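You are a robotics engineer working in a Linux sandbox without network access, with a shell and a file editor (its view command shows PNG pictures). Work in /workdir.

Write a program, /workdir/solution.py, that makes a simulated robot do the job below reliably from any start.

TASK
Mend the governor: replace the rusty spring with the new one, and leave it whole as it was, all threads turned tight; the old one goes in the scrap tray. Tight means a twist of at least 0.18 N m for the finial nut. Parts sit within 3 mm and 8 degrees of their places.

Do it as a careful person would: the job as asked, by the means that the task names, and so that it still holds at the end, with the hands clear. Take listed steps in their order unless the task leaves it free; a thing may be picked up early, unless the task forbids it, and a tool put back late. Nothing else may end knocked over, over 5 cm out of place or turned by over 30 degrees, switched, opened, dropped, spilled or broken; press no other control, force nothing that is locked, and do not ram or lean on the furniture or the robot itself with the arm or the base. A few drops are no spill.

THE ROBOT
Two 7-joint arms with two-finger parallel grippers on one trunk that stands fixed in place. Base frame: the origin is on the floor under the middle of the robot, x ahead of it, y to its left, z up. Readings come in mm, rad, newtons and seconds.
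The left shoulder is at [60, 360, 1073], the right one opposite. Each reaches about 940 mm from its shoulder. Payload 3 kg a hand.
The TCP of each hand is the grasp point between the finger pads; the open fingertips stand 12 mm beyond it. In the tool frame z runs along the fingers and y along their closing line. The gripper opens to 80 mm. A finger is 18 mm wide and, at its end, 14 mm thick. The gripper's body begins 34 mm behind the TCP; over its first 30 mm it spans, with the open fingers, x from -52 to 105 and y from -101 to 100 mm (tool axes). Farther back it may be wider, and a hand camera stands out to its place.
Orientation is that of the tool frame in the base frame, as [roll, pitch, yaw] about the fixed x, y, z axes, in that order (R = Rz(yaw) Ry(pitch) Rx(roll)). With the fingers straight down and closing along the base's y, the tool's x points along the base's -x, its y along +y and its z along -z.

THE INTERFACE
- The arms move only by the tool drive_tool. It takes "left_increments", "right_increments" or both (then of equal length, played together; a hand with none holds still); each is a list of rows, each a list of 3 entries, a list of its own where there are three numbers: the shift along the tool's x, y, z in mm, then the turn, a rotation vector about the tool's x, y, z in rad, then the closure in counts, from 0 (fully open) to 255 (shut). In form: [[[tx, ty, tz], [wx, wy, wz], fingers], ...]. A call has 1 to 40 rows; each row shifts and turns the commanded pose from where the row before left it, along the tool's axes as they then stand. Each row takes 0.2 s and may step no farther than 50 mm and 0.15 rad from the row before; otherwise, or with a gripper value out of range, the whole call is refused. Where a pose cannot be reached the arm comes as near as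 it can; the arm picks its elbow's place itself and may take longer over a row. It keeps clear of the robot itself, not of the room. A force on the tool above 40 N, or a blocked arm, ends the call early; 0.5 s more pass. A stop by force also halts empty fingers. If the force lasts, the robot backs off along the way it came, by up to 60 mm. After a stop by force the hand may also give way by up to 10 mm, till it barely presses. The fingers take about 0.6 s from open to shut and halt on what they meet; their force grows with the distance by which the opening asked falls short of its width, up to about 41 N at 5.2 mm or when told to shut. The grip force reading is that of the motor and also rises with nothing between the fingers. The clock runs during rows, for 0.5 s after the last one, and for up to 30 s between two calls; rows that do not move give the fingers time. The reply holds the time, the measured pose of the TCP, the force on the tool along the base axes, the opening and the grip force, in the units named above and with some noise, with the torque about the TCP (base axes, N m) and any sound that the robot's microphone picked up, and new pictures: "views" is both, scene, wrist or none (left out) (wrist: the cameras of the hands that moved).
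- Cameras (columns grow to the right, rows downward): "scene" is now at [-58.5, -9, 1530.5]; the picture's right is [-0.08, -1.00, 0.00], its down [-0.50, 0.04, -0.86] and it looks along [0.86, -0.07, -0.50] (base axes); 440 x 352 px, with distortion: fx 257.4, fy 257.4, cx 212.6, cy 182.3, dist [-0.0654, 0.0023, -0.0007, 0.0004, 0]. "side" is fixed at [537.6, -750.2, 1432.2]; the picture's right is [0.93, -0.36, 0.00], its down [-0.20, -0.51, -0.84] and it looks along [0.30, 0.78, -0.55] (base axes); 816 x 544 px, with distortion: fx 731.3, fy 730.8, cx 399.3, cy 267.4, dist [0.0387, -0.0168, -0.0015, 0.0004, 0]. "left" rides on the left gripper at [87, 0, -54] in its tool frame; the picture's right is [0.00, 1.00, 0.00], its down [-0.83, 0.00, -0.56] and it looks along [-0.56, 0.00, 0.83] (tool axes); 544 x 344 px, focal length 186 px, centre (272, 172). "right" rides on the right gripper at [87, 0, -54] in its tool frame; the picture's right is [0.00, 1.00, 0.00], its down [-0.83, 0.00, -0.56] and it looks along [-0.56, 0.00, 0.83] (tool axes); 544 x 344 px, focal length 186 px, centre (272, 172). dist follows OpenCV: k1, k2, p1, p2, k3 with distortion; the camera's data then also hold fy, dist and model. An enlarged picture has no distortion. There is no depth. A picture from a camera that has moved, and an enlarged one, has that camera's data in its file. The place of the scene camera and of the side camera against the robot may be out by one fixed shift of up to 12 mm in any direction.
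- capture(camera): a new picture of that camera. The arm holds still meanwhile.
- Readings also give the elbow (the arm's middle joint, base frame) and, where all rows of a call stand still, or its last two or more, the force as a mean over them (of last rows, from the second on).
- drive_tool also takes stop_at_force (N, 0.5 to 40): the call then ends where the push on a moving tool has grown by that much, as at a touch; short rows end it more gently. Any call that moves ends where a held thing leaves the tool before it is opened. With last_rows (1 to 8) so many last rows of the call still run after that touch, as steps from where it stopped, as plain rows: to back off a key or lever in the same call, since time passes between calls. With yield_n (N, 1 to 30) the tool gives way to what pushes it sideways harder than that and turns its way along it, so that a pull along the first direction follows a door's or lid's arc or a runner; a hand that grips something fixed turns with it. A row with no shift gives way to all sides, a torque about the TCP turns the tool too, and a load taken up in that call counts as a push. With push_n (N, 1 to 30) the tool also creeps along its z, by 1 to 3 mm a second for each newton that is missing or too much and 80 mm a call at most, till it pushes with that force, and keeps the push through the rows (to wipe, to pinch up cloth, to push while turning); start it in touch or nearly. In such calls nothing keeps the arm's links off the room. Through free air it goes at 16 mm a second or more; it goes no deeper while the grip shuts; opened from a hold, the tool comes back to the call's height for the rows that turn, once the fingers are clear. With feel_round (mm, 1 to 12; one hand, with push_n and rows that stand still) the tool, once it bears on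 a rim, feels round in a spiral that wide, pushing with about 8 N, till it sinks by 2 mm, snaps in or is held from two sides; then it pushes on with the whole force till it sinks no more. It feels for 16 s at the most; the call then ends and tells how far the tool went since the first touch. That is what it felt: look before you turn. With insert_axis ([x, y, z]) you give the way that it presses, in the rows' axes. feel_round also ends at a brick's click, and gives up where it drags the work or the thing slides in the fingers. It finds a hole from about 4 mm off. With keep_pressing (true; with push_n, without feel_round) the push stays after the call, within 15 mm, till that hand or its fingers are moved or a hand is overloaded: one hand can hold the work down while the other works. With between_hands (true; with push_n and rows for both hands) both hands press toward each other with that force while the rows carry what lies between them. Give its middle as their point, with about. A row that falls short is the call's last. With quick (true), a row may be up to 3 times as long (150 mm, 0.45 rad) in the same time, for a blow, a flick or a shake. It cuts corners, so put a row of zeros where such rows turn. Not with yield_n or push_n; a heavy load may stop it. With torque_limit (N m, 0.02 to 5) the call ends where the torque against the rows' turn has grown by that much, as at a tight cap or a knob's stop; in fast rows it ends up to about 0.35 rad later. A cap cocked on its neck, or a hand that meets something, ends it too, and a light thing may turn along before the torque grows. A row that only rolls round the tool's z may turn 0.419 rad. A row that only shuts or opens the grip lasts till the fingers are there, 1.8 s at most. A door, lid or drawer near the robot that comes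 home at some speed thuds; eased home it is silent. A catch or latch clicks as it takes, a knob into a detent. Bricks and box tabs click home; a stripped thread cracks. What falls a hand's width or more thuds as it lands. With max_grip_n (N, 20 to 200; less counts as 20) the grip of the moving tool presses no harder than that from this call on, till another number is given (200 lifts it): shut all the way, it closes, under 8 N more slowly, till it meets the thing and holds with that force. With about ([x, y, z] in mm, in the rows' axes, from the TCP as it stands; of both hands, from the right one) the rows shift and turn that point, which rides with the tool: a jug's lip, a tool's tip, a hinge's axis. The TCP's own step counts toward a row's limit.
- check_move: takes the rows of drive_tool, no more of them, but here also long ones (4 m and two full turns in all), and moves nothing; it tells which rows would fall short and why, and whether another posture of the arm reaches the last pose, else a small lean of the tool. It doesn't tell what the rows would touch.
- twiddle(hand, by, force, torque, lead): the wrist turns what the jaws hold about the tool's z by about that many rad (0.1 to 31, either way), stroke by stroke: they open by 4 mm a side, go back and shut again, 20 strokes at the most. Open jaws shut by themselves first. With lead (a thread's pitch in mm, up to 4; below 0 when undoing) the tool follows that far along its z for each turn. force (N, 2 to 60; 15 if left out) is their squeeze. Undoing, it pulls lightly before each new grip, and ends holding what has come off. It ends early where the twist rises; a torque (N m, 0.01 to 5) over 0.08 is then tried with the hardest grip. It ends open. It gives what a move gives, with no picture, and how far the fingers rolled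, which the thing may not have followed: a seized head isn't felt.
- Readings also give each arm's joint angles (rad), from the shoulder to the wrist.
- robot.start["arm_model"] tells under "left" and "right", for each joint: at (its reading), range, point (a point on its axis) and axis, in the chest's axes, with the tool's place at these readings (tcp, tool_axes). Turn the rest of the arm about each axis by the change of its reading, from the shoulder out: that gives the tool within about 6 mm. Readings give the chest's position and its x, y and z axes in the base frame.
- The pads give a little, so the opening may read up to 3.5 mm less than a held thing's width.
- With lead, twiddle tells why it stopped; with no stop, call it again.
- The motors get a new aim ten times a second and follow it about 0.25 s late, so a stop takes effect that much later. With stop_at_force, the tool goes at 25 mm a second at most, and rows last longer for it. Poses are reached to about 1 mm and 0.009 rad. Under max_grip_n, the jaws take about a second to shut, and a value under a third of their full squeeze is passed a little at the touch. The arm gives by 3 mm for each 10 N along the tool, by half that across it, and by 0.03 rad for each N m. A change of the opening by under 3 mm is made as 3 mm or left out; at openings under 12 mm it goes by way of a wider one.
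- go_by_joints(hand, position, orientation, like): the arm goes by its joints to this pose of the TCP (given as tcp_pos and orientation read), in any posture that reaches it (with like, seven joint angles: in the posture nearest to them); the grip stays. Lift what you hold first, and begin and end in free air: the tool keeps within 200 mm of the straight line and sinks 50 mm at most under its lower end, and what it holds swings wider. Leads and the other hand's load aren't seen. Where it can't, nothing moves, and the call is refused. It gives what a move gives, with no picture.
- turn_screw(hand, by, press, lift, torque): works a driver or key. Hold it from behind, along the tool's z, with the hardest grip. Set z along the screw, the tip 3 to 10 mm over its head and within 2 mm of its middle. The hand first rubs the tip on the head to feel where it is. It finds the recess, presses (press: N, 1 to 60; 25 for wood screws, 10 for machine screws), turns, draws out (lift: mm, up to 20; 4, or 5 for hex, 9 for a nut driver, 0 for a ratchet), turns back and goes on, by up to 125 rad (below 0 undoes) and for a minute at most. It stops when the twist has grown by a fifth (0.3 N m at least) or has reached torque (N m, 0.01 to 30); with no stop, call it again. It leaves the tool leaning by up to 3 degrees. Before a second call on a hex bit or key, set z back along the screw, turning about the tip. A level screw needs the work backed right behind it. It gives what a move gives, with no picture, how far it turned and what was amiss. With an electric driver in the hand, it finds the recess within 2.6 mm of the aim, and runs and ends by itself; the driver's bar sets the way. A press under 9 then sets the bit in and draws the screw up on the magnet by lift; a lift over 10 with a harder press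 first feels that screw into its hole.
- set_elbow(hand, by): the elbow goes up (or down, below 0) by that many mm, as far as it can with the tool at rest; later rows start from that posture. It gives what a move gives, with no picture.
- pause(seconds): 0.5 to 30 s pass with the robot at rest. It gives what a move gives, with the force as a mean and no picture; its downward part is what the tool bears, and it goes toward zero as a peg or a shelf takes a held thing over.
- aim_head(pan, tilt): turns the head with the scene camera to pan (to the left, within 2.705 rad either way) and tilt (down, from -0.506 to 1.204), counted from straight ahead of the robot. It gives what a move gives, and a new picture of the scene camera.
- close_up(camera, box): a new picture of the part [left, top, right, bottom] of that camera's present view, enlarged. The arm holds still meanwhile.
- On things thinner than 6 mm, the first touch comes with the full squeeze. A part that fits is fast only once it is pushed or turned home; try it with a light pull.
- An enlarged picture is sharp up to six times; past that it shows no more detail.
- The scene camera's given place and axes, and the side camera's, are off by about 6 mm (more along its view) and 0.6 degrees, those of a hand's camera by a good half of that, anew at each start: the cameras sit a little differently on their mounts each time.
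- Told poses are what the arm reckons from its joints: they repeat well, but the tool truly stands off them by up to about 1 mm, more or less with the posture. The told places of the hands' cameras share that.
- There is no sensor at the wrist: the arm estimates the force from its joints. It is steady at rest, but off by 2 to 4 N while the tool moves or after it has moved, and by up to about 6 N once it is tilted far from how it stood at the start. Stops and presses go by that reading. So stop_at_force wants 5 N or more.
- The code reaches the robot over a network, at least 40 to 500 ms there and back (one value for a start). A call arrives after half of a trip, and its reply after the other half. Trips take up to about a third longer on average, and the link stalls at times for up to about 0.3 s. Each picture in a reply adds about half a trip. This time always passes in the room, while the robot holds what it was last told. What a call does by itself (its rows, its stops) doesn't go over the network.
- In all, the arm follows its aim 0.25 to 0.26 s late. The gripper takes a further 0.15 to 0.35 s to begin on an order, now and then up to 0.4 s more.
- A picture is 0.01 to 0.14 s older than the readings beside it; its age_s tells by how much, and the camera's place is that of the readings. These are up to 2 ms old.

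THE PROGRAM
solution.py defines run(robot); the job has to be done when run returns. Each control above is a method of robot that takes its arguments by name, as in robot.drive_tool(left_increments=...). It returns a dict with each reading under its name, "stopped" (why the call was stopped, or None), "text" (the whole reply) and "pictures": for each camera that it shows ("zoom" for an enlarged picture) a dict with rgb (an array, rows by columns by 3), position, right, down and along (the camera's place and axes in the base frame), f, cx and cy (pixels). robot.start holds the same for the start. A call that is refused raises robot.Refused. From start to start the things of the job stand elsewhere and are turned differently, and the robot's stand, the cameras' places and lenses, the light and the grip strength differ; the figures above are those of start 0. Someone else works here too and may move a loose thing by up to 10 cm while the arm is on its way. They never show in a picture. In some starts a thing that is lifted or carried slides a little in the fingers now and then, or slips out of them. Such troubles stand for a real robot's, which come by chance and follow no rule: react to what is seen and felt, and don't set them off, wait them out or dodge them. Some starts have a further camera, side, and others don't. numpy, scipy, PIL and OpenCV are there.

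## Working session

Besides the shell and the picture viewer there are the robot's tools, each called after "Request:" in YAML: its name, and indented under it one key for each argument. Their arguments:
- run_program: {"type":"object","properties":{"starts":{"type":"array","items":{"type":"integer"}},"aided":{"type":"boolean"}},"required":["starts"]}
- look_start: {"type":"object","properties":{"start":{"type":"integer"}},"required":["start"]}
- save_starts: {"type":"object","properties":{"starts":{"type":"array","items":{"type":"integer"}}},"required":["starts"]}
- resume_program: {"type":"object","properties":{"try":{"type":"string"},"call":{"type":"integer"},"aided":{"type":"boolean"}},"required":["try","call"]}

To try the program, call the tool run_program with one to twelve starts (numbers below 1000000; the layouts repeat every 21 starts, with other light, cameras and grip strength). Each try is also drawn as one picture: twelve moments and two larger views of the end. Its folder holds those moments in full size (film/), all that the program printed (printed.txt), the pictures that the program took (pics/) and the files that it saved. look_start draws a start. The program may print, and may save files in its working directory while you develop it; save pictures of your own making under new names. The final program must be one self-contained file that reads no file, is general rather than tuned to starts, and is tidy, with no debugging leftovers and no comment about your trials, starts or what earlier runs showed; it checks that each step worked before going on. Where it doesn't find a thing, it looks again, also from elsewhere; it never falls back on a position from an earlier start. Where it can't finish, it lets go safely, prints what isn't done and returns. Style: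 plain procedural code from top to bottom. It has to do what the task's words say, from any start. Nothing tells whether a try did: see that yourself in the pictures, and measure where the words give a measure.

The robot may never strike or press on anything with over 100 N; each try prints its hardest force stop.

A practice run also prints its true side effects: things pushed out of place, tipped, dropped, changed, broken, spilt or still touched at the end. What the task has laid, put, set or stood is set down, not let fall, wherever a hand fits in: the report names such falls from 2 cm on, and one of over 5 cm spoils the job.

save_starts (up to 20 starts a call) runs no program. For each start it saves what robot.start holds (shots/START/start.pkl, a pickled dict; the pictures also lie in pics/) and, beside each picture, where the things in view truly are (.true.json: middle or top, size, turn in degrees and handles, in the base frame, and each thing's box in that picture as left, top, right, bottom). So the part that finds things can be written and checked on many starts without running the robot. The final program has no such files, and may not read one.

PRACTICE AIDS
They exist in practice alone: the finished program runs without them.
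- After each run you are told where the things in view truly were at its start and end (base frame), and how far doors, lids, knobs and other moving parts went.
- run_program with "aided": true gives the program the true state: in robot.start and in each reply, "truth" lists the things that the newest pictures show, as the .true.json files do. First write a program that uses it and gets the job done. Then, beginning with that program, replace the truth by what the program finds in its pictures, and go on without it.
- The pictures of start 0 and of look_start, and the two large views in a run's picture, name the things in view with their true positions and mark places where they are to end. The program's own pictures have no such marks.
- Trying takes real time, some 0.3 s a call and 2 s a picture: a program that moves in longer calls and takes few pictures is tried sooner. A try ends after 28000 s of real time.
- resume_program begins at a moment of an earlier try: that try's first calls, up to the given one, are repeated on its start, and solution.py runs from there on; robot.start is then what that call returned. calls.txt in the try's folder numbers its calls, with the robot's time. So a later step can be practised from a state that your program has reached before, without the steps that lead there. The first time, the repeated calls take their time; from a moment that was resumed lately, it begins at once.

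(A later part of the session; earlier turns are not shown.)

```bash
cd /workdir; cut -c1-260 runs/021_start1/log.txt; wc -l dev/src/*.py
```

```text
   5.1 #  4  survey
  36.8 # 40    = survey left stand [495.  -99.3 739.8] yaw -179.9 mount [-2.1  2.6 -3.5] cpu 1.7
  36.8 # 40  find tray
  48.7 # 48      fit1 tray found 0.70 mid [644.8 -34.6 750.4] tilt 0.0 moved [ -3.2 -10.4  -4.9] | err [-0.2  0.4 -1.6] true tilt 0 yaw -180.0
  48.7 # 48      fit2 tray found 0.35 mid [644.8 -34.8 752.3] tilt 0.0 moved [-0.  -0.2  0. ] | err [-0.2  0.2  0.3] true tilt 0 yaw -180.0
  56.2 # 56      fit3 tray found 0.03 mid [ 748.  -124.4  757.2] tilt 0.0 moved [-2.  -4.2  1.9] | err [103.  -89.4   5.2] true tilt 0 yaw -180.0
  86.6 # 80      fit4 tray found 0.65 mid [644.6 -34.3 750.5] tilt 0.0 moved [-3.4 -4.1 -4.7] | err [-0.4  0.7 -1.5] true tilt 0 yaw -180.0
  86.6 # 80      fit5 tray found 0.57 mid [643.1 -34.5 752.3] tilt 0.0 moved [-1.5 -0.2  0. ] | err [-1.9  0.5  0.3] true tilt 0 yaw -180.0
  97.4 # 88      fit6 tray found 0.02 mid [ 748.5 -121.7  755.9] tilt 0.0 moved [-1.6 -1.5  0.6] | err [103.5 -86.7   3.9] true tilt 0 yaw -180.0
  97.4 # 88  find new spring
 114.1 # 98      fit7 new spring found 0.91 mid [498.2   7.  752.2] tilt 0.0 moved [ 0.1  1.2 -4.6] | err [ 0.2  1.  -1.8] true tilt 0 yaw -159.0
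 114.1 # 98      fit8 new spring found 0.69 mid [498.2   6.8 753.8] tilt 0.0 moved [ 0.1 -0.2  0. ] | err [ 0.2  0.8 -0.2] true tilt 0 yaw -159.0
 114.1 # 98  bring nut bench
 114.1 # 98    pick nut 0
 124.1 #105      unscrew
 198.4 #106          > twiddle {'hand': 'left', 'by': -31, 'force': 25, 'lead': -1.25} tcp [ 494.8 -100.1  929.3] w 41.0 F [-1.2  2.2 -0.9] | fingers rolled: -17.471 strokes: 7
 273.4 #107          > twiddle {'hand': 'left', 'by': -31, 'force': 25, 'lead': -1.25} tcp [495.  -99.5 931.9] w 41.0 F [ 0.5  1.8 -1. ] | fingers rolled: -15.708 strokes: 6
 319.6 #108          > twiddle {'hand': 'left', 'by': -31, 'force': 25, 'lead': -1.25} tcp [495.  -99.4 938.3] w 26.0 F [ 0.4  1.4 -1.1] | fingers rolled: -9.25 strokes: 4 stopped: it has come off its thread and is still held
 320.7 #109      = pick held nut tcp [494.9 -99.4 950.2] tilt 0 head -130 q [ 0.76  0.38  0.06  1.87 -0.04  0.88  1.71] w 25.9 cpu 0.4
 320.7 #109    set_down nut
 320.7 #109      carry
 325.5 #113          fit9 nut found 0.86 mid [ 419.8 -190.1  783.2] tilt 1.1 moved [-0.4 -0.4  0. ] | err [-0.2 -0.1  0.2] true tilt 1 yaw 72.0
 326.6 #114        = carry goal [ 420.  -189.3  739.8] tcp [ 420.3 -188.2  783.6] tilt 1 head -140 q [ 0.89  0.74  0.1   1.77 -0.1   0.63  1.74] w 25.9 cpu 0.5
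 326.6 #114      lower
 328.7 #115          > drive_tool {'stop_at_force': 6} tcp [ 420.1 -189.1  753.6] w 25.9 F [-0.5  2.3 -1.6] | left joints allow a turn about the tool's z of: [5.934, -0.873] stopped in row 6 (left hand): the force on the tool changed by as much as was asked; t
 328.7 #115        = lower -0.2 cpu 0.0
 331.4 #118        fit10 nut found 1.00 mid [ 419.8 -187.8  752.6] tilt 0.4 moved [0.2 1.7 0. ] | err [-0.2  0.2 -0.4] true tilt 0 yaw 72.0
 331.4 #118  bring head bench
 331.4 #118    pick head 0
 345.3 #126      = pick held head tcp [494.9 -98.8 989. ] tilt 0 head -150 q [ 0.72  0.33  0.11  1.84 -0.04  0.97  1.36] w 23.3 cpu 0.1
 345.3 #126    set_down head
 345.3 #126      carry
 345.3 #126          travel failed to [ 614.7 -219.4  822.6] tcp [494.9 -98.8 989. ] tilt 0 head -150 q [ 0.72  0.33  0.11  1.84 -0.04  0.97  1.36] w 23.3
 345.3 #126          travel failed to [ 614.7 -219.3  822.6] tcp [494.9 -98.8 989. ] tilt 0 head -150 q [ 0.72  0.33  0.11  1.84 -0.04  0.97  1.36] w 23.3
 352.1 #130          fit11 head found 0.93 mid [ 570.6 -235.6  795.8] tilt 0.4 moved [-0.3 -0.2  0.1] | err [-0.4  5.4 -0.2] true tilt 0 yaw -180.0
 353.2 #131        = carry goal [ 570.  -234.3  739.8] tcp [ 569.9 -233.8  822.7] tilt 0 head -150 q [ 0.81  1.09  0.08  0.99 -0.09  1.06  1.42] w 23.3 cpu 2.1
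 353.2 #131      lower
 355.5 #132          > drive_tool {'stop_at_force': 6} tcp [ 569.9 -233.9  792.5] w 23.3 F [ 0.8  1.6 -1.2] | left joints allow a turn about the tool's z of: [5.236, -0.698] stopped in row 6 (left hand): the force on the tool changed by as much as was asked; t
 355.5 #132        = lower -0.0 cpu 0.0
 358.2 #135        fit12 head found 0.94 mid [ 570.1 -233.5  765.8] tilt 0.2 moved [0.1 0.4 0. ] | err [ 0.1  5.5 -0.2] true tilt 0 yaw -180.0
 358.2 #135  bring sleeve bench
 358.2 #135    pick sleeve 0
 376.2 #144      = pick held sleeve tcp [495.1 -98.1 957.4] tilt 48 head -110 q [0.26 0.37 0.44 2.03 1.02 0.77 1.11] w 25.1 cpu 0.4
 376.2 #144    set_down sleeve
 376.2 #144      carry
 383.4 #148          fit13 sleeve found 0.87 mid [417.8  80.1 779.3] tilt 0.1 moved [-1.6 -0.  -0.7] | err [-0.2  0.1 -0.7] true tilt 0 yaw 111.0
 384.4 #149        = carry goal [420.   80.7 739.8] tcp [421.7  80.8 790.3] tilt 48 head 180 q [0.21 0.67 0.31 1.96 0.2  1.3  0.4 ] w 25.1 cpu 0.6
 384.4 #149      lower
 386.7 #150          > drive_tool {'stop_at_force': 6} tcp [422.2  81.2 759.8] w 25.2 F [0.8 4.5 0.7] | left joints allow a turn about the tool's z of: [4.712, -1.92] stopped in row 6 (left hand): the force on the tool changed by as much as was asked; the comm
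 386.7 #150        = lower -1.2 cpu 0.0
 389.3 #153        fit14 sleeve found 0.79 mid [420.5  81.6 748.5] tilt 0.1 moved [ 0.   0.4 -0. ] | err [-0.5  0.6 -1.5] true tilt 0 yaw 110.0
 389.3 #153  bring rusty spring tray
 389.3 #153    pick rusty spring 0
 406.7 #162      = pick held rusty spring tcp [494.5 -99.4 960.1] tilt 50 head -180 q [0.41 0.91 0.38 1.09 0.28 1.86 0.75] w 21.4 cpu 0.3
 406.7 #162    put_in_tray rusty spring
 417.1 #170        fit15 tray found 0.51 mid [646.1 -34.3 752.3] tilt 0.0 moved [3.  0.2 0. ] | err [1.1 0.7 0.3] true tilt 0 yaw -180.0
 417.1 #170      set_down rusty spring
 417.1 #170        carry
 421.7 #174            fit16 rusty spring found 0.43 mid [646.8 -34.7 789.6] tilt 13.0 moved [ 0.6 -0.1 -0.5] | err [ 0.8  0.3 -0.4] true tilt 14 yaw -12.0
 422.7 #175          = carry goal [642.8 -33.7 746.4] tcp [648.4 -34.8 799.5] tilt 35 head -10 q [ 0.32  0.81  0.26  1.73 -1.54  0.34 -1.44] w 21.4 cpu 0.2
 422.7 #175        lower
 425.1 #176            > drive_tool {'stop_at_force': 6} tcp [649.4 -34.6 769.9] w 21.4 F [ 0.4  0.3 -0.1] | left joints allow a turn about the tool's z of: [2.269, -3.491] stopped in row 6 (left hand): the force on the tool changed by as much as was asked; th
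 425.1 #176          = lower -0.2 cpu 0.0
 427.7 #179          fit17 rusty spring found 0.83 mid [638.1 -30.3 759.9] tilt 14.0 moved [-8.9  3.8  0. ] | err [-1.9  1.7  1.9] true tilt 0 yaw -15.0
 427.7 #179  bring new spring spindle
 427.7 #179    pick new spring 0
 439.5 #185        fit18 new spring found 0.88 mid [498.    6.6 753.7] tilt 0.0 moved [-0.2 -0.2 -0. ] | err [-0.   0.6 -0.3] true tilt 0 yaw -159.0
 445.7 #189      = pick held new spring tcp [498.    6.7 794.1] tilt 50 head -150 q [0.01 0.84 0.52 1.78 0.36 1.14 0.76] w 21.2 cpu 0.4
 445.7 #189    put_on_spindle new spring
 445.7 #189      carry
 450.3 #193          fit19 new spring found 0.63 mid [ 494.2 -100.   949. ] tilt 0.6 moved [ 0.   0.  -0.4] | err [ 0.2 -0.   0. ] true tilt 1 yaw -149.0
 451.4 #194        = carry goal [495.  -99.3 811.8] tcp [495.5 -98.5 960.8] tilt 50 head -140 q [0.07 0.61 0.64 1.74 0.54 1.17 1.07] w 21.2 cpu 0.1
 451.4 #194      lower
 453.6 #195          > drive_tool {'stop_at_force': 6} tcp [495.3 -98.9 934.4] w 21.2 F [1.1 3.4 0.6] | left joints allow a turn about the tool's z of: [5.411, -1.047] stopped in row 6 (left hand): the force on the tool changed by as much as was asked; the com
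 454.6 #196          > drive_tool {'stop_at_force': 6} tcp [495.3 -98.9 934.4] w 21.2 F [1.  2.7 1. ] | left joints allow a turn about the tool's z of: [5.411, -1.047] stopped in row 2 (left hand): the force on the tool changed by as much as was asked; the com
 454.6 #196        = lower 97.7 cpu 0.0
 464.9 #197        > drive_tool {'push_n': 8, 'feel_round': 4} tcp [495.6 -99.6 853.9] w 21.2 F [-0.6  4.8 -0.7] | left joints allow a turn about the tool's z of: [5.411, -1.222] the left tool went since the first touch: [0.3, -0.8, -80.3]
 464.9 #197      lower
 466.6 #198          > drive_tool {'stop_at_force': 6} tcp [ 495.3 -100.3  836.4] w 21.2 F [0.7 5.4 1.2] | left joints allow a turn about the tool's z of: [5.236, -1.222] stopped in row 4 (left hand): the force on the tool changed by as much as was asked; the 
 466.6 #198        = lower -0.3 cpu 0.0
 469.3 #201        fit20 new spring found 0.71 mid [ 494.8 -100.4  823.7] tilt 0.5 moved [-0.3  0.2 -1.8] | err [-0.2 -0.4 -2.3] true tilt 0 yaw -149.0
 469.3 #201  bring sleeve spindle
 469.3 #201    pick sleeve 0
 475.0 #206        fit21 sleeve found 0.81 mid [420.5  81.5 748.5] tilt 0.1 moved [ 0.  -0.1 -0. ] | err [-0.5  0.5 -1.5] true tilt 0 yaw 110.0
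 481.4 #210      = pick held sleeve tcp [419.9  80.2 788.3] tilt 48 head -170 q [-0.01  0.69  0.5   2.03  0.18  1.19  0.54] w 25.1 cpu 0.3
 481.4 #210    put_on_spindle sleeve
 481.4 #210      carry
 486.8 #214          fit22 sleeve found 0.92 mid [494.8 -98.5 947. ] tilt 1.4 moved [-0.   0.   0.1] | err [-0.2 -0.5 -2. ] true tilt 1 yaw 101.0
 487.9 #215        = carry goal [495.  -99.3 839.8] tcp [495.7 -99.4 955.9] tilt 49 head -180 q [0.29 0.95 0.59 1.11 0.13 1.81 0.82] w 25.1 cpu 0.1
 487.9 #215      lower
 492.9 #216          > drive_tool {'stop_at_force': 6} tcp [494.5 -99.9 858.9] w 25.1 F [-0.4  5.2  0.1] | left joints allow a turn about the tool's z of: [4.712, -1.396] stopped in row 17 (left hand): the force on the tool changed by as much as was asked; the
 492.9 #216        = lower -0.9 cpu 0.0
 495.5 #219        fit23 sleeve found 0.85 mid [495.2 -99.9 849.8] tilt 0.1 moved [ 0.1 -0.   0.8] | err [ 0.2  0.1 -0.2] true tilt 0 yaw 101.0
 495.5 #219  bring head spindle
 495.5 #219    pick head 0
 501.4 #224        fit24 head found 0.94 mid [ 569.8 -233.4  765.8] tilt 0.2 moved [-0.2  0.1  0. ] | err [-0.2  5.6 -0.2] true tilt 0 yaw -180.0
 507.6 #228      = pick held head tcp [ 569.9 -233.1  821.5] tilt 0 head -150 q [ 0.74  1.11  0.21  0.98 -0.21  1.07  1.47] w 23.3 cpu 0.2
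 507.6 #228    put_on_spindle head
 507.6 #228      carry
 512.5 #232          fit25 head found 0.91 mid [495.  -97.9 962. ] tilt 0.2 moved [-0. -0. -0.] | err [ 0.   5.1 -0. ] true tilt 0 yaw 180.0
 513.6 #233        = carry goal [495.  -99.3 859.8] tcp [495.1 -99.  987.5] tilt 0 head -150 q [ 0.54  0.35  0.3   1.84 -0.13  0.97  1.41] w 23.3 cpu 0.2
 513.6 #233      lower
 517.7 #234          > drive_tool {'stop_at_force': 6} tcp [495.7 -99.8 912.2] w 23.3 F [ 1.2  2.6 -0.5] | left joints allow a turn about the tool's z of: [5.585, -0.698] stopped in row 14 (left hand): the force on the tool changed by as much as was asked; the
 517.7 #234        = lower 0.3 cpu 0.0
 520.3 #237        fit26 head found 0.95 mid [495.1 -99.7 885.9] tilt 0.1 moved [-0.3  0.2 -0.2] | err [ 0.1  5.3 -0.1] true tilt 0 yaw 180.0
 520.3 #237  bring nut spindle
 520.3 #237    pick nut 0
 526.5 #242        fit27 nut found 1.00 mid [ 420.1 -188.   752.7] tilt 0.4 moved [ 0.3 -0.1  0. ] | err [ 0.1  0.  -0.3] true tilt 0 yaw 72.0
 533.4 #246      = pick held nut tcp [ 420.6 -187.9  783.7] tilt 0 head -149 q [ 0.76  0.76  0.24  1.76 -0.28  0.65  1.7 ] w 26.3 cpu 0.3
 533.4 #246    put_on_spindle nut
 533.4 #246      carry
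 537.9 #250          fit28 nut found 0.93 mid [ 495.  -100.4  948.5] tilt 1.4 moved [-0.3 -0.2 -0.3] | err [-0.  -0.4 -0.5] true tilt 0 yaw 81.0
 539.0 #251        = carry goal [495.  -99.3 911.8] tcp [495.3 -98.5 949.1] tilt 1 head -140 q [ 0.58  0.39  0.25  1.87 -0.1   0.89  1.57] w 26.3 cpu 0.1
 539.0 #251      lower
 540.7 #252          > drive_tool {'stop_at_force': 6} tcp [495.7 -99.4 932.4] w 26.3 F [1.4 1.6 0.1] | left joints allow a turn about the tool's z of: [5.76, -0.524] stopped in row 4 (left hand): the force on the tool changed by as much as was asked; the comm
 540.7 #252        = lower 0.3 cpu 0.0
 540.7 #252      tighten
 606.9 #253          > twiddle {'hand': 'left', 'by': 31, 'force': 20, 'lead': 1.25, 'torque': 0.25} tcp [495.1 -99.4 929.5] w 41.5 F [0.6 0.6 1.1] | fingers rolled: 21.118 strokes: 7
 669.7 #254          > twiddle {'hand': 'left', 'by': 31, 'force': 20, 'lead': 1.25, 'torque': 0.25} tcp [ 495.1 -100.4  927.3] w 41.5 F [ 0.8  1.  -0.1] | fingers rolled: 15.708 strokes: 6
 747.6 #255          > twiddle {'hand': 'left', 'by': 31, 'force': 20, 'lead': 1.25, 'torque': 0.25} tcp [495.2 -99.6 931.2] w 41.0 F [ 0.7  0.4 -1.2] | fingers rolled: 13.98 strokes: 7 stopped: the twist at the wrist rose to the torque asked for
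 749.9 #257          > drive_tool {'torque_limit': 0.25} tcp [495.3 -99.4 931.1] w 25.8 F [ 1.4  2.5 -1. ] | left joints allow a turn about the tool's z of: [2.793, -3.491] stopped in row 2 (left hand): the torque grew by the amount asked; the commanded pose i
 749.9 #257        = tighten True cpu 0.2
 752.5 #260        fit29 nut found 0.84 mid [495.6 -98.3 925.3] tilt 2.4 moved [-0.2  0.3 -5.4] | err [0.6 1.7 0.3] true tilt 0 yaw 95.0
   39 dev/src/10_head.py
   49 dev/src/20_geom.py
  121 dev/src/30_arm.py
   96 dev/src/35_model.py
   63 dev/src/40_vision.py
  132 dev/src/42_fit.py
  108 dev/src/44_map.py
  128 dev/src/50_motion.py
  179 dev/src/55_look.py
  314 dev/src/60_steps.py
 1229 total
```

View /workdir/runs/021_start1/film.png

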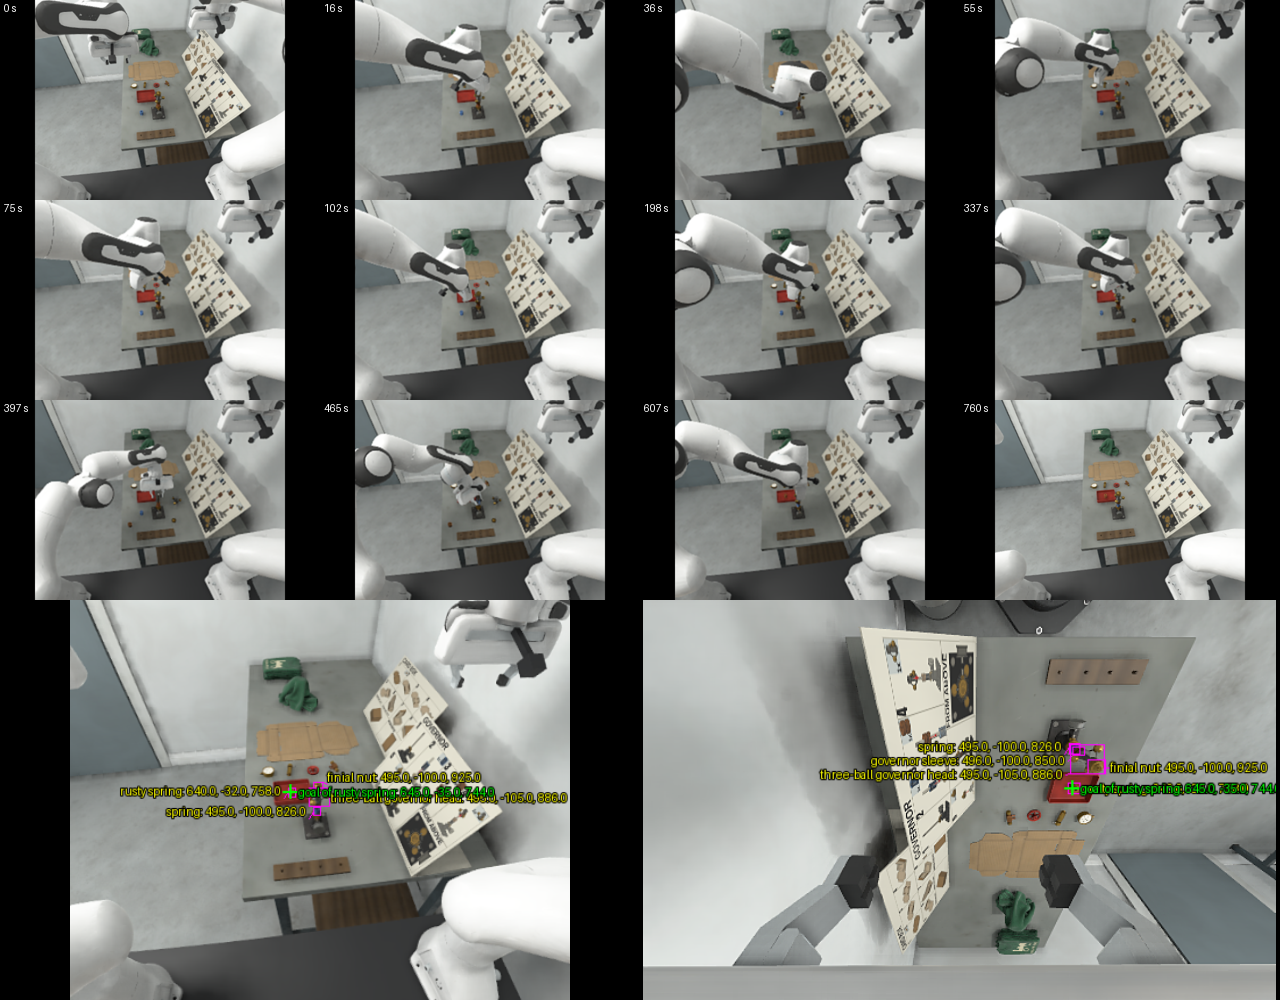

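Request:
run_program:
  starts: [2,4,5,6,7,8,9,10,11,12,13,14]
  aided: true

```text
start 2: the program ran to its end; ended at 167 s after 149 calls; force stops 0; side effects: none; picture: runs/022_start2/film.png
truly, at the start (base frame, mm): spring middle [413.0, -196.0, 754.0], turned 47.0 degrees; governor sleeve middle [495.0, -150.0, 850.0], turned -180.0 degrees; three-ball governor head middle [495.0, -155.0, 886.0], turned -180.0 degrees; finial nut middle [495.0, -150.0, 925.0], turned -180.0 degrees; rusty spring middle [495.0, -150.0, 826.0], turned -180.0 degrees; scrap tray top [645.0, -85.0, 744.0], turned -180.0 degrees; leaflet middle [502.0, -423.0, 873.0], turned -177.0 degrees
truly, at the end (base frame, mm): spring middle [413.0, -196.0, 754.0], turned 47.0 degrees; governor sleeve middle [495.0, -150.0, 850.0], turned -180.0 degrees; three-ball governor head middle [495.0, -155.0, 886.0], turned -180.0 degrees; finial nut middle [495.0, -150.0, 925.0], turned -180.0 degrees; rusty spring middle [495.0, -150.0, 826.0], turned -180.0 degrees; scrap tray top [645.0, -85.0, 744.0], turned -180.0 degrees; scrap tray middle [645.0, -85.0, 752.0], turned -180.0 degrees; steam whistle middle [764.0, -91.0, 749.0], turned 170.0 degrees; pressure gauge middle [764.0, 0.0, 749.0], turned -172.0 degrees; red handwheel middle [760.0, -175.0, 749.0], turned -180.0 degrees; bronze injector middle [764.0, -254.0, 749.0], turned -168.0 degrees; brown card box right side middle [852.0, -120.0, 741.0], turned to 0.0 degrees (shut 90.0, open 0.0); brown card box right front ear middle [852.0, -30.0, 741.0], turned to -0.0 degrees (shut 90.0, open 0.0); brown card box right back ear middle [852.0, -208.0, 741.0], turned to 0.0 degrees (shut 90.0, open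 0.0); peg board middle [340.0, -115.0, 750.0], turned -180.0 degrees; leaflet middle [502.0, -423.0, 873.0], turned -177.0 degrees
truly, parts that move: brown card box right side turns from 90 (shut) to 0 (open) degrees: 0 at the start, 0 to 0 on the way, 0 at the end; brown card box right back ear turns from 90 (shut) to 0 (open) degrees: 0 at the start, 0 to 0 on the way, 0 at the end; brown card box right front ear turns from 90 (shut) to 0 (open) degrees: -0 at the start, -0 to -0 on the way, -0 at the end; brown card box right lid wing turns from 90 (shut) to 0 (open) degrees: 0 at the start, 0 to 0 on the way, 0 at the end; brown card box front wall turns from 90 (shut) to 0 (open) degrees: -0 at the start, -0 to -0 on the way, -0 at the end; brown card box wall top turns from 90 (shut) to 0 (open) degrees: -0 at the start, -0 to -0 on the way, -0 at the end
Stopped: the tray is nowhere to be seen. Not done: nut to the bench, head to the bench, sleeve to the bench, rusty spring to the tray, new spring to the spindle, sleeve to the spindle, head to the spindle, nut to the spindle

start 4: the program ran to its end; ended at 327 s after 91 calls; force stops 0; side effects: gv head is still touched; picture: runs/022_start4/film.png
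truly, at the start (base frame, mm): spring middle [656.0, -108.0, 754.0], turned 171.0 degrees; governor sleeve middle [750.0, -5.0, 850.0], turned -90.0 degrees; three-ball governor head middle [755.0, -5.0, 886.0], turned -90.0 degrees; finial nut middle [750.0, -5.0, 925.0], turned -90.0 degrees; rusty spring middle [750.0, -5.0, 826.0], turned -90.0 degrees; scrap tray top [685.0, 145.0, 744.0], turned -90.0 degrees; pressure gauge middle [600.0, 264.0, 749.0], turned -82.0 degrees; steam whistle middle [691.0, 263.0, 749.0], turned -100.0 degrees; brown card box right front ear middle [630.0, 352.0, 741.0], turned to -0.0 degrees (shut 90.0, open 0.0); scrap tray middle [685.0, 145.0, 752.0], turned -90.0 degrees
truly, at the end (base frame, mm): spring middle [656.0, -108.0, 754.0], turned 171.0 degrees; governor sleeve middle [750.0, -5.0, 850.0], turned -90.0 degrees; three-ball governor head middle [756.0, -5.0, 973.0], turned -91.0 degrees; finial nut middle [585.0, 40.0, 753.0], turned -38.0 degrees; rusty spring middle [750.0, -5.0, 826.0], turned -90.0 degrees; scrap tray top [685.0, 145.0, 744.0], turned -90.0 degrees; peg board middle [715.0, -160.0, 750.0], turned -90.0 degrees; scrap tray middle [685.0, 145.0, 752.0], turned -90.0 degrees; red handwheel middle [775.0, 260.0, 749.0], turned -90.0 degrees; leaflet middle [1083.0, -4.0, 873.0], turned -82.0 degrees; steam whistle middle [691.0, 263.0, 749.0], turned -100.0 degrees; bronze injector middle [854.0, 263.0, 749.0], turned -78.0 degrees; pressure gauge middle [600.0, 264.0, 749.0], turned -82.0 degrees; brown card box right side middle [720.0, 352.0, 741.0], turned to 0.0 degrees (shut 90.0, open 0.0); brown card box right back ear middle [808.0, 352.0, 741.0], turned to 0.0 degrees (shut 90.0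, open 0.0)
truly, parts that move: brown card box right front ear turns from 90 (shut) to 0 (open) degrees: -0 at the start, -0 to -0 on the way, -0 at the end; brown card box right side turns from 90 (shut) to 0 (open) degrees: 0 at the start, 0 to 0 on the way, 0 at the end; brown card box right back ear turns from 90 (shut) to 0 (open) degrees: 0 at the start, 0 to 0 on the way, 0 at the end; brown card box front wall turns from 90 (shut) to 0 (open) degrees: -0 at the start, -0 to -0 on the way, -0 at the end; brown card box inner wall turns from 90 (shut) to 0 (open) degrees: 0 at the start, 0 to 0 on the way, 0 at the end; brown card box right lid wing turns from 90 (shut) to 0 (open) degrees: 0 at the start, 0 to 0 on the way, 0 at the end; brown card box wall top turns from 90 (shut) to 0 (open) degrees: -0 at the start, -0 to -0 on the way, -0 at the end
Stopped: the hand finds no way with the head. Not done: head to the bench, sleeve to the bench, rusty spring to the tray, new spring to the spindle, sleeve to the spindle, head to the spindle, nut to the spindle

start 5: the program crashed; ended at 66 s after 56 calls; force stops 0; side effects: none; picture: runs/022_start5/film.png
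truly, at the start (base frame, mm): spring middle [463.0, -26.0, 754.0], turned -175.0 degrees; governor sleeve middle [545.0, -200.0, 850.0], turned -180.0 degrees; three-ball governor head middle [545.0, -205.0, 886.0], turned -180.0 degrees; finial nut middle [545.0, -200.0, 925.0], turned -180.0 degrees; rusty spring middle [545.0, -200.0, 826.0], turned -180.0 degrees; scrap tray top [695.0, -135.0, 744.0], turned -180.0 degrees; leaflet middle [556.0, -454.0, 873.0], turned -178.0 degrees
truly, at the end (base frame, mm): spring middle [463.0, -26.0, 754.0], turned -175.0 degrees; governor sleeve middle [545.0, -200.0, 850.0], turned -180.0 degrees; three-ball governor head middle [545.0, -205.0, 886.0], turned -180.0 degrees; finial nut middle [545.0, -200.0, 925.0], turned -180.0 degrees; rusty spring middle [545.0, -200.0, 826.0], turned -180.0 degrees; scrap tray top [695.0, -135.0, 744.0], turned -180.0 degrees; scrap tray middle [695.0, -135.0, 752.0], turned -180.0 degrees; steam whistle middle [814.0, -140.0, 749.0], turned 170.0 degrees; pressure gauge middle [814.0, -50.0, 749.0], turned -172.0 degrees; red handwheel middle [810.0, -225.0, 749.0], turned -180.0 degrees; bronze injector middle [814.0, -304.0, 749.0], turned -168.0 degrees; brown card box right side middle [902.0, -170.0, 741.0], turned to 0.0 degrees (shut 90.0, open 0.0); brown card box right front ear middle [902.0, -80.0, 741.0], turned to -0.0 degrees (shut 90.0, open 0.0); brown card box right back ear middle [902.0, -258.0, 741.0], turned to 0.0 degrees (shut 90.0, open 0.0); peg board middle [390.0, -165.0, 750.0], turned -180.0 degrees; leaflet middle [556.0, -454.0, 873.0], turned -178.0 degrees
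truly, parts that move: brown card box right side turns from 90 (shut) to 0 (open) degrees: 0 at the start, 0 to 0 on the way, 0 at the end; brown card box right back ear turns from 90 (shut) to 0 (open) degrees: 0 at the start, 0 to 0 on the way, 0 at the end; brown card box right front ear turns from 90 (shut) to 0 (open) degrees: -0 at the start, -0 to -0 on the way, -0 at the end
Traceback (most recent call last):
  File "solution.py", line 1221, in run
    find(job, "tray", views)
    ~~~~^^^^^^^^^^^^^^^^^^^^
  File "solution.py", line 1278, in g
    try: r = f(job, *a, **k)
             ~^^^^^^^^^^^^^^
  File "solution.py", line 830, in find
    map_bench(job, views)
    ~~~~~~~~~^^^^^^^^^^^^
  File "solution.py", line 584, in map_bench
    job.clutter = balls_at(cells[::2, ::2][job.bare[::2, ::2] == 0] + 15 * UP, 5.0)
                           ~~~~~~~~~~~~~~~^^^^^^^^^^^^^^^^^^^^^^^^^
IndexError: boolean index did not match indexed array along axis 0; size of axis is 111 but size of corresponding boolean axis is 1

start 6: the program ran to its end; ended at 181 s after 141 calls; force stops 0; side effects: none; picture: runs/022_start6/film.png
truly, at the start (base frame, mm): spring middle [473.0, 2.0, 754.0], turned -69.0 degrees; governor sleeve middle [545.0, -50.0, 850.0], turned -180.0 degrees; three-ball governor head middle [545.0, -55.0, 886.0], turned -180.0 degrees; finial nut middle [545.0, -50.0, 925.0], turned -180.0 degrees; rusty spring middle [545.0, -50.0, 826.0], turned -180.0 degrees; scrap tray top [695.0, 15.0, 744.0], turned -180.0 degrees; leaflet middle [546.0, -268.0, 873.0], turned -179.0 degrees
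truly, at the end (base frame, mm): spring middle [473.0, 2.0, 754.0], turned -69.0 degrees; governor sleeve middle [545.0, -50.0, 850.0], turned -180.0 degrees; three-ball governor head middle [545.0, -55.0, 886.0], turned -180.0 degrees; finial nut middle [545.0, -50.0, 925.0], turned -180.0 degrees; rusty spring middle [545.0, -50.0, 826.0], turned -180.0 degrees; scrap tray top [695.0, 15.0, 744.0], turned -180.0 degrees; scrap tray middle [695.0, 15.0, 752.0], turned -180.0 degrees; steam whistle middle [814.0, 9.0, 749.0], turned 170.0 degrees; red handwheel middle [810.0, -75.0, 749.0], turned -180.0 degrees; pressure gauge middle [814.0, 100.0, 749.0], turned -172.0 degrees; bronze injector middle [814.0, -154.0, 749.0], turned -168.0 degrees; leaflet middle [546.0, -268.0, 873.0], turned -179.0 degrees; brown card box right side middle [902.0, -20.0, 741.0], turned to 0.0 degrees (shut 90.0, open 0.0); brown card box right front ear middle [902.0, 70.0, 741.0], turned to -0.0 degrees (shut 90.0, open 0.0); brown card box right back ear middle [902.0, -108.0, 741.0], turned to 0.0 degrees (shut 90.0, open 0.0); peg board middle [390.0, -15.0, 750.0], turned -180.0 degrees
truly, parts that move: brown card box right side turns from 90 (shut) to 0 (open) degrees: 0 at the start, 0 to 0 on the way, 0 at the end; brown card box right back ear turns from 90 (shut) to 0 (open) degrees: 0 at the start, 0 to 0 on the way, 0 at the end; brown card box right front ear turns from 90 (shut) to 0 (open) degrees: -0 at the start, -0 to -0 on the way, -0 at the end; brown card box right lid wing turns from 90 (shut) to 0 (open) degrees: 0 at the start, 0 to 0 on the way, 0 at the end
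Stopped: the tray is nowhere to be seen. Not done: nut to the bench, head to the bench, sleeve to the bench, rusty spring to the tray, new spring to the spindle, sleeve to the spindle, head to the spindle, nut to the spindle

start 7: the program crashed; ended at 159 s after 112 calls; force stops 0; side effects: none; picture: runs/022_start7/film.png
truly, at the start (base frame, mm): spring middle [633.0, -199.0, 754.0], turned 123.0 degrees; governor sleeve middle [545.0, -100.0, 850.0], turned -180.0 degrees; three-ball governor head middle [545.0, -105.0, 886.0], turned -180.0 degrees; finial nut middle [545.0, -100.0, 925.0], turned -180.0 degrees; rusty spring middle [545.0, -100.0, 826.0], turned -180.0 degrees; scrap tray top [695.0, -35.0, 744.0], turned -180.0 degrees; leaflet middle [550.0, -414.0, 873.0], turned -176.0 degrees; peg board middle [390.0, -65.0, 750.0], turned -180.0 degrees; scrap tray middle [695.0, -35.0, 752.0], turned -180.0 degrees
truly, at the end (base frame, mm): spring middle [633.0, -199.0, 754.0], turned 123.0 degrees; governor sleeve middle [545.0, -100.0, 850.0], turned -180.0 degrees; three-ball governor head middle [545.0, -105.0, 886.0], turned -180.0 degrees; finial nut middle [545.0, -100.0, 925.0], turned -180.0 degrees; rusty spring middle [545.0, -100.0, 826.0], turned -180.0 degrees; scrap tray top [695.0, -35.0, 744.0], turned -180.0 degrees; peg board middle [390.0, -65.0, 750.0], turned -180.0 degrees; scrap tray middle [695.0, -35.0, 752.0], turned -180.0 degrees; leaflet middle [550.0, -414.0, 873.0], turned -176.0 degrees; steam whistle middle [814.0, -40.0, 749.0], turned 170.0 degrees; red handwheel middle [810.0, -125.0, 749.0], turned -180.0 degrees; pressure gauge middle [814.0, 50.0, 749.0], turned -172.0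 degrees
truly, parts that move: brown card box right side turns from 90 (shut) to 0 (open) degrees: 0 at the start, 0 to 0 on the way, 0 at the end; brown card box right back ear turns from 90 (shut) to 0 (open) degrees: 0 at the start, 0 to 0 on the way, 0 at the end; brown card box right front ear turns from 90 (shut) to 0 (open) degrees: -0 at the start, -0 to -0 on the way, -0 at the end; brown card box right lid wing turns from 90 (shut) to 0 (open) degrees: 0 at the start, 0 to 0 on the way, 0 at the end
Traceback (most recent call last):
  File "solution.py", line 1222, in run
    find(job, "new spring", views)
    ~~~~^^^^^^^^^^^^^^^^^^^^^^^^^^
  File "solution.py", line 1278, in g
    try: r = f(job, *a, **k)
             ~^^^^^^^^^^^^^^
  File "solution.py", line 830, in find
    map_bench(job, views)
    ~~~~~~~~~^^^^^^^^^^^^
  File "solution.py", line 584, in map_bench
    job.clutter = balls_at(cells[::2, ::2][job.bare[::2, ::2] == 0] + 15 * UP, 5.0)
                           ~~~~~~~~~~~~~~~^^^^^^^^^^^^^^^^^^^^^^^^^
IndexError: boolean index did not match indexed array along axis 0; size of axis is 111 but size of corresponding boolean axis is 1

start 8: the program ran to its end; ended at 29 s after 34 calls; force stops 0; side effects: none; picture: runs/022_start8/film.png
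truly, at the start (base frame, mm): spring middle [695.0, -99.0, 754.0], turned -64.0 degrees; governor sleeve middle [750.0, -5.0, 850.0], turned -90.0 degrees; three-ball governor head middle [755.0, -5.0, 886.0], turned -90.0 degrees; finial nut middle [750.0, -5.0, 925.0], turned -90.0 degrees; rusty spring middle [750.0, -5.0, 826.0], turned -90.0 degrees; scrap tray top [685.0, 145.0, 744.0], turned -90.0 degrees; pressure gauge middle [600.0, 264.0, 749.0], turned -82.0 degrees; steam whistle middle [691.0, 263.0, 749.0], turned -100.0 degrees; brown card box right front ear middle [630.0, 352.0, 741.0], turned to -0.0 degrees (shut 90.0, open 0.0)
truly, at the end (base frame, mm): spring middle [695.0, -99.0, 754.0], turned -64.0 degrees; governor sleeve middle [750.0, -5.0, 850.0], turned -90.0 degrees; three-ball governor head middle [755.0, -5.0, 886.0], turned -90.0 degrees; finial nut middle [750.0, -5.0, 925.0], turned -90.0 degrees; rusty spring middle [750.0, -5.0, 826.0], turned -90.0 degrees; scrap tray top [685.0, 145.0, 744.0], turned -90.0 degrees
truly, parts that move: brown card box right front ear turns from 90 (shut) to 0 (open) degrees: -0 at the start, -0 to -0 on the way, -0 at the end
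Stopped: the governor is nowhere to be seen. Not done: nut to the bench, head to the bench, sleeve to the bench, rusty spring to the tray, new spring to the spindle, sleeve to the spindle, head to the spindle, nut to the spindle

start 9: the program ran to its end; ended at 207 s after 153 calls; force stops 0; side effects: none; picture: runs/022_start9/film.png
truly, at the start (base frame, mm): spring middle [777.0, 5.0, 754.0], turned -65.0 degrees; governor sleeve middle [750.0, -105.0, 850.0], turned -90.0 degrees; three-ball governor head middle [755.0, -105.0, 886.0], turned -90.0 degrees; finial nut middle [750.0, -105.0, 925.0], turned -90.0 degrees; rusty spring middle [750.0, -105.0, 826.0], turned -90.0 degrees; scrap tray top [614.0, -129.0, 744.0], turned -6.0 degrees; pressure gauge middle [600.0, 164.0, 749.0], turned -82.0 degrees; brown card box right front ear middle [630.0, 252.0, 741.0], turned to -0.0 degrees (shut 90.0, open 0.0); steam whistle middle [691.0, 164.0, 749.0], turned -100.0 degrees
truly, at the end (base frame, mm): spring middle [777.0, 5.0, 754.0], turned -65.0 degrees; governor sleeve middle [750.0, -105.0, 850.0], turned -90.0 degrees; three-ball governor head middle [755.0, -105.0, 886.0], turned -90.0 degrees; finial nut middle [750.0, -105.0, 925.0], turned -90.0 degrees; rusty spring middle [750.0, -105.0, 826.0], turned -90.0 degrees; scrap tray top [614.0, -129.0, 744.0], turned -6.0 degrees; pressure gauge middle [600.0, 164.0, 749.0], turned -82.0 degrees; steam whistle middle [691.0, 164.0, 749.0], turned -100.0 degrees; red handwheel middle [775.0, 160.0, 749.0], turned -90.0 degrees; scrap tray middle [614.0, -129.0, 752.0], turned -6.0 degrees; brown card box right front ear middle [630.0, 252.0, 741.0], turned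 to -0.0 degrees (shut 90.0, open 0.0); brown card box right side middle [720.0, 252.0, 741.0], turned to 0.0 degrees (shut 90.0, open 0.0); bronze injector middle [854.0, 164.0, 749.0], turned -78.0 degrees; brown card box right back ear middle [808.0, 252.0, 741.0], turned to 0.0 degrees (shut 90.0, open 0.0); brown card box front wall middle [632.0, 365.0, 741.0], turned to -0.0 degrees (shut 90.0, open 0.0); brown card box wall top middle [607.0, 365.0, 741.0], turned to -0.0 degrees (shut 90.0, open 0.0)
truly, parts that move: brown card box right front ear turns from 90 (shut) to 0 (open) degrees: -0 at the start, -0 to -0 on the way, -0 at the end; brown card box right side turns from 90 (shut) to 0 (open) degrees: 0 at the start, 0 to 0 on the way, 0 at the end; brown card box right back ear turns from 90 (shut) to 0 (open) degrees: 0 at the start, 0 to 0 on the way, 0 at the end; brown card box front wall turns from 90 (shut) to 0 (open) degrees: -0 at the start, -0 to -0 on the way, -0 at the end; brown card box wall top turns from 90 (shut) to 0 (open) degrees: -0 at the start, -0 to -0 on the way, -0 at the end
Stopped: the tray is nowhere to be seen. Not done: nut to the bench, head to the bench, sleeve to the bench, rusty spring to the tray, new spring to the spindle, sleeve to the spindle, head to the spindle, nut to the spindle

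start 10: the program ran to its end; ended at 923 s after 373 calls; force stops 0; side effects: none; picture: runs/022_start10/film.png
truly, at the start (base frame, mm): spring middle [459.0, -171.0, 754.0], turned -156.0 degrees; governor sleeve middle [545.0, -100.0, 850.0], turned -180.0 degrees; three-ball governor head middle [545.0, -105.0, 886.0], turned -180.0 degrees; finial nut middle [545.0, -100.0, 925.0], turned -180.0 degrees; rusty spring middle [545.0, -100.0, 826.0], turned -180.0 degrees; scrap tray top [577.0, 3.0, 744.0], turned -95.0 degrees; leaflet middle [546.0, -339.0, 873.0], turned -178.0 degrees; scrap tray middle [577.0, 3.0, 752.0], turned -95.0 degrees
truly, at the end (base frame, mm): spring middle [545.0, -100.0, 826.0], turned -31.0 degrees; governor sleeve middle [545.0, -100.0, 850.0], turned -171.0 degrees; three-ball governor head middle [544.0, -105.0, 886.0], turned 178.0 degrees; finial nut middle [545.0, -100.0, 925.0], turned -39.0 degrees; rusty spring middle [577.0, 11.0, 758.0], turned -175.0 degrees; scrap tray top [577.0, 3.0, 744.0], turned -95.0 degrees
truly, parts that move: brown card box right side turns from 90 (shut) to 0 (open) degrees: 0 at the start, 0 to 0 on the way, 0 at the end; brown card box right back ear turns from 90 (shut) to 0 (open) degrees: 0 at the start, 0 to 0 on the way, 0 at the end; brown card box right front ear turns from 90 (shut) to 0 (open) degrees: -0 at the start, -0 to -0 on the way, -0 at the end; brown card box right lid wing turns from 90 (shut) to 0 (open) degrees: 0 at the start, 0 to 0 on the way, 0 at the end; brown card box front wall turns from 90 (shut) to 0 (open) degrees: -0 at the start, -0 to -0 on the way, -0 at the end; brown card box wall top turns from 90 (shut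) to 0 (open) degrees: -0 at the start, -0 to -0 on the way, -0 at the end
The governor is mended.

start 11: the program crashed; ended at 58 s after 56 calls; force stops 0; side effects: none; picture: runs/022_start11/film.png
truly, at the start (base frame, mm): spring middle [245.0, -103.0, 754.0], turned 144.0 degrees; governor sleeve middle [445.0, -200.0, 850.0], turned -180.0 degrees; three-ball governor head middle [445.0, -205.0, 886.0], turned -180.0 degrees; finial nut middle [445.0, -200.0, 925.0], turned -180.0 degrees; rusty spring middle [445.0, -200.0, 826.0], turned -180.0 degrees; scrap tray top [402.0, -85.0, 744.0], turned 6.0 degrees; leaflet middle [446.0, -492.0, 873.0], turned -178.0 degrees; scrap tray middle [402.0, -85.0, 752.0], turned 6.0 degrees
truly, at the end (base frame, mm): spring middle [245.0, -103.0, 754.0], turned 144.0 degrees; governor sleeve middle [445.0, -200.0, 850.0], turned -180.0 degrees; three-ball governor head middle [445.0, -205.0, 886.0], turned -180.0 degrees; finial nut middle [445.0, -200.0, 925.0], turned -180.0 degrees; rusty spring middle [445.0, -200.0, 826.0], turned -180.0 degrees; scrap tray top [402.0, -85.0, 744.0], turned 6.0 degrees; steam whistle middle [714.0, -141.0, 749.0], turned 170.0 degrees; red handwheel middle [710.0, -225.0, 749.0], turned -180.0 degrees; pressure gauge middle [714.0, -50.0, 749.0], turned -172.0 degrees; bronze injector middle [714.0, -304.0, 749.0], turned -168.0 degrees; brown card box right side middle [802.0, -170.0, 741.0], turned to 0.0 degrees (shut 90.0, open 0.0); brown card box right back ear middle [802.0, -258.0, 741.0], turned to 0.0 degrees (shut 90.0, open 0.0); brown card box right front ear middle [802.0, -80.0, 741.0], turned to -0.0 degrees (shut 90.0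, open 0.0); brown card box right lid wing middle [812.0, -344.0, 741.0], turned to 0.0 degrees (shut 90.0, open 0.0); scrap tray middle [402.0, -85.0, 752.0], turned 6.0 degrees; brown card box middle [915.0, -170.0, 741.0], turned -180.0 degrees
truly, parts that move: brown card box right side turns from 90 (shut) to 0 (open) degrees: 0 at the start, 0 to 0 on the way, 0 at the end; brown card box right back ear turns from 90 (shut) to 0 (open) degrees: 0 at the start, 0 to 0 on the way, 0 at the end; brown card box right front ear turns from 90 (shut) to 0 (open) degrees: -0 at the start, -0 to -0 on the way, -0 at the end; brown card box right lid wing turns from 90 (shut) to 0 (open) degrees: 0 at the start, 0 to 0 on the way, 0 at the end
Traceback (most recent call last):
  File "solution.py", line 1221, in run
    find(job, "tray", views)
    ~~~~^^^^^^^^^^^^^^^^^^^^
  File "solution.py", line 1278, in g
    try: r = f(job, *a, **k)
             ~^^^^^^^^^^^^^^
  File "solution.py", line 830, in find
    map_bench(job, views)
    ~~~~~~~~~^^^^^^^^^^^^
  File "solution.py", line 584, in map_bench
    job.clutter = balls_at(cells[::2, ::2][job.bare[::2, ::2] == 0] + 15 * UP, 5.0)
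                           ~~~~~~~~~~~~~~~^^^^^^^^^^^^^^^^^^^^^^^^^
IndexError: boolean index did not match indexed array along axis 0; size of axis is 111 but size of corresponding boolean axis is 1

start 12: the program ran to its end; ended at 948 s after 301 calls; force stops 2, the hardest at 52 N; side effects: none; picture: runs/022_start12/film.png
truly, at the start (base frame, mm): spring middle [681.0, -125.0, 762.0], turned -176.0 degrees; governor sleeve middle [750.0, -5.0, 850.0], turned -90.0 degrees; three-ball governor head middle [755.0, -5.0, 886.0], turned -90.0 degrees; finial nut middle [750.0, -5.0, 925.0], turned -90.0 degrees; rusty spring middle [750.0, -5.0, 826.0], turned -90.0 degrees; scrap tray top [685.0, 145.0, 744.0], turned -90.0 degrees
truly, at the end (base frame, mm): spring middle [750.0, -6.0, 826.0], turned -113.0 degrees; governor sleeve middle [750.0, -5.0, 850.0], turned -162.0 degrees; three-ball governor head middle [755.0, -5.0, 886.0], turned -90.0 degrees; finial nut middle [750.0, -5.0, 925.0], turned 96.0 degrees; rusty spring middle [684.0, 138.0, 758.0], turned -6.0 degrees; scrap tray top [685.0, 145.0, 744.0], turned -90.0 degrees; peg board middle [703.0, -129.0, 750.0], turned -71.0 degrees; scrap tray middle [685.0, 145.0, 752.0], turned -90.0 degrees; leaflet middle [1004.0, -1.0, 873.0], turned -92.0 degrees; red handwheel middle [775.0, 260.0, 749.0], turned -90.0 degrees; steam whistle middle [691.0, 263.0, 749.0], turned -100.0 degrees; bronze injector middle [854.0, 263.0, 749.0], turned -78.0 degrees; pressure gauge middle [600.0, 264.0, 749.0], turned -82.0 degrees; brown card box right side middle [720.0, 352.0, 741.0], turned to 0.0 degrees (shut 90.0, open 0.0); brown card box right back ear middle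 [808.0, 352.0, 741.0], turned to 0.0 degrees (shut 90.0, open 0.0)
truly, parts that move: brown card box right side turns from 90 (shut) to 0 (open) degrees: 0 at the start, 0 to 0 on the way, 0 at the end; brown card box right front ear turns from 90 (shut) to 0 (open) degrees: -0 at the start, -0 to -0 on the way, -0 at the end; brown card box right back ear turns from 90 (shut) to 0 (open) degrees: 0 at the start, 0 to 0 on the way, 0 at the end; brown card box front wall turns from 90 (shut) to 0 (open) degrees: -0 at the start, -0 to -0 on the way, -0 at the end; brown card box wall top turns from 90 (shut) to 0 (open) degrees: -0 at the start, -0 to -0 on the way, -0 at the end; brown card box right lid wing turns from 90 (shut) to 0 (open) degrees: 0 at the start, 0 to 0 on the way, 0 at the end; brown card box back wall turns from 90 (shut) to 0 (open) degrees: -0 at the start, -0 to -0 on the way, -0 at the end
The governor is mended.

start 13: the program ran to its end; ended at 601 s after 241 calls; force stops 0; side effects: none; picture: runs/022_start13/film.png
truly, at the start (base frame, mm): spring middle [383.0, -11.0, 754.0], turned -165.0 degrees; governor sleeve middle [445.0, -100.0, 850.0], turned -180.0 degrees; three-ball governor head middle [445.0, -105.0, 886.0], turned -180.0 degrees; finial nut middle [445.0, -100.0, 925.0], turned -180.0 degrees; rusty spring middle [445.0, -100.0, 826.0], turned -180.0 degrees; scrap tray top [595.0, -35.0, 744.0], turned -180.0 degrees; leaflet middle [445.0, -393.0, 873.0], turned -174.0 degrees; pressure gauge middle [714.0, 50.0, 749.0], turned -172.0 degrees; scrap tray middle [595.0, -35.0, 752.0], turned -180.0 degrees
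truly, at the end (base frame, mm): spring middle [445.0, -100.0, 826.0], turned 178.0 degrees; governor sleeve middle [445.0, -100.0, 850.0], turned 160.0 degrees; three-ball governor head middle [445.0, -106.0, 886.0], turned -180.0 degrees; finial nut middle [431.0, -204.0, 753.0], turned -47.0 degrees; rusty spring middle [593.0, -31.0, 758.0], turned 5.0 degrees; scrap tray top [595.0, -35.0, 744.0], turned 180.0 degrees; leaflet middle [445.0, -393.0, 873.0], turned -174.0 degrees
truly, parts that move: brown card box right side turns from 90 (shut) to 0 (open) degrees: 0 at the start, 0 to 0 on the way, 0 at the end; brown card box right back ear turns from 90 (shut) to 0 (open) degrees: 0 at the start, 0 to 0 on the way, 0 at the end; brown card box right front ear turns from 90 (shut) to 0 (open) degrees: -0 at the start, -0 to -0 on the way, -0 at the end; brown card box right lid wing turns from 90 (shut) to 0 (open) degrees: 0 at the start, 0 to 0 on the way, 0 at the end; brown card box back wall turns from 90 (shut) to 0 (open) degrees: -0 at the start, -0 to -0 on the way, -0 at the end; brown card box inner wall turns from 90 (shut) to 0 (open) degrees: 0 at the start, 0 to 0 on the way, 0 at the end
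Stopped: the hand finds no way to the nut. Not done: nut to the spindle

start 14: the program ran to its end; ended at 586 s after 225 calls; force stops 1, the hardest at 64 N; side effects: none; picture: runs/022_start14/film.png
truly, at the start (base frame, mm): spring middle [679.0, -54.0, 751.0], turned 86.0 degrees; governor sleeve middle [750.0, -105.0, 850.0], turned -90.0 degrees; three-ball governor head middle [755.0, -105.0, 886.0], turned -90.0 degrees; finial nut middle [750.0, -105.0, 925.0], turned -90.0 degrees; rusty spring middle [750.0, -105.0, 826.0], turned -90.0 degrees; scrap tray top [685.0, 45.0, 744.0], turned -90.0 degrees; pressure gauge middle [600.0, 164.0, 749.0], turned -82.0 degrees
truly, at the end (base frame, mm): spring middle [750.0, -105.0, 826.0], turned -178.0 degrees; governor sleeve middle [750.0, -105.0, 850.0], turned 89.0 degrees; three-ball governor head middle [831.0, -181.0, 766.0], turned -100.0 degrees; finial nut middle [572.0, -104.0, 753.0], turned 41.0 degrees; rusty spring middle [685.0, 42.0, 758.0], turned 7.0 degrees; scrap tray top [685.0, 45.0, 744.0], turned -90.0 degrees; leaflet middle [1010.0, -99.0, 873.0], turned -86.0 degrees; peg board middle [715.0, -260.0, 750.0], turned -90.0 degrees; scrap tray middle [685.0, 45.0, 752.0], turned -90.0 degrees; red handwheel middle [775.0, 160.0, 749.0], turned -90.0 degrees; bronze injector middle [854.0, 163.0, 749.0], turned -78.0 degrees; steam whistle middle [691.0, 163.0, 749.0], turned -100.0 degrees; pressure gauge middle [600.0, 164.0, 749.0], turned -82.0 degrees; brown card box right back ear middle [808.0, 252.0, 741.0], turned to 0.0 degrees (shut 90.0, open 0.0); brown card box right side middle [720.0, 252.0, 741.0], turned to 0.0 degrees (shut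 90.0, open 0.0)
truly, parts that move: brown card box right side turns from 90 (shut) to 0 (open) degrees: 0 at the start, 0 to 0 on the way, 0 at the end; brown card box right back ear turns from 90 (shut) to 0 (open) degrees: 0 at the start, 0 to 0 on the way, 0 at the end; brown card box right front ear turns from 90 (shut) to 0 (open) degrees: -0 at the start, -0 to -0 on the way, -0 at the end; brown card box right lid wing turns from 90 (shut) to 0 (open) degrees: 0 at the start, 0 to 0 on the way, 0 at the end; brown card box inner wall turns from 90 (shut) to 0 (open) degrees: 0 at the start, 0 to 0 on the way, 0 at the end; brown card box front wall turns from 90 (shut) to 0 (open) degrees: -0 at the start, -0 to -0 on the way, -0 at the end; brown card box wall top turns from 90 (shut) to 0 (open) degrees: -0 at the start, -0 to -0 on the way, -0 at the end
Stopped: the hand finds no way to the head. Not done: head to the spindle, nut to the spindle
```

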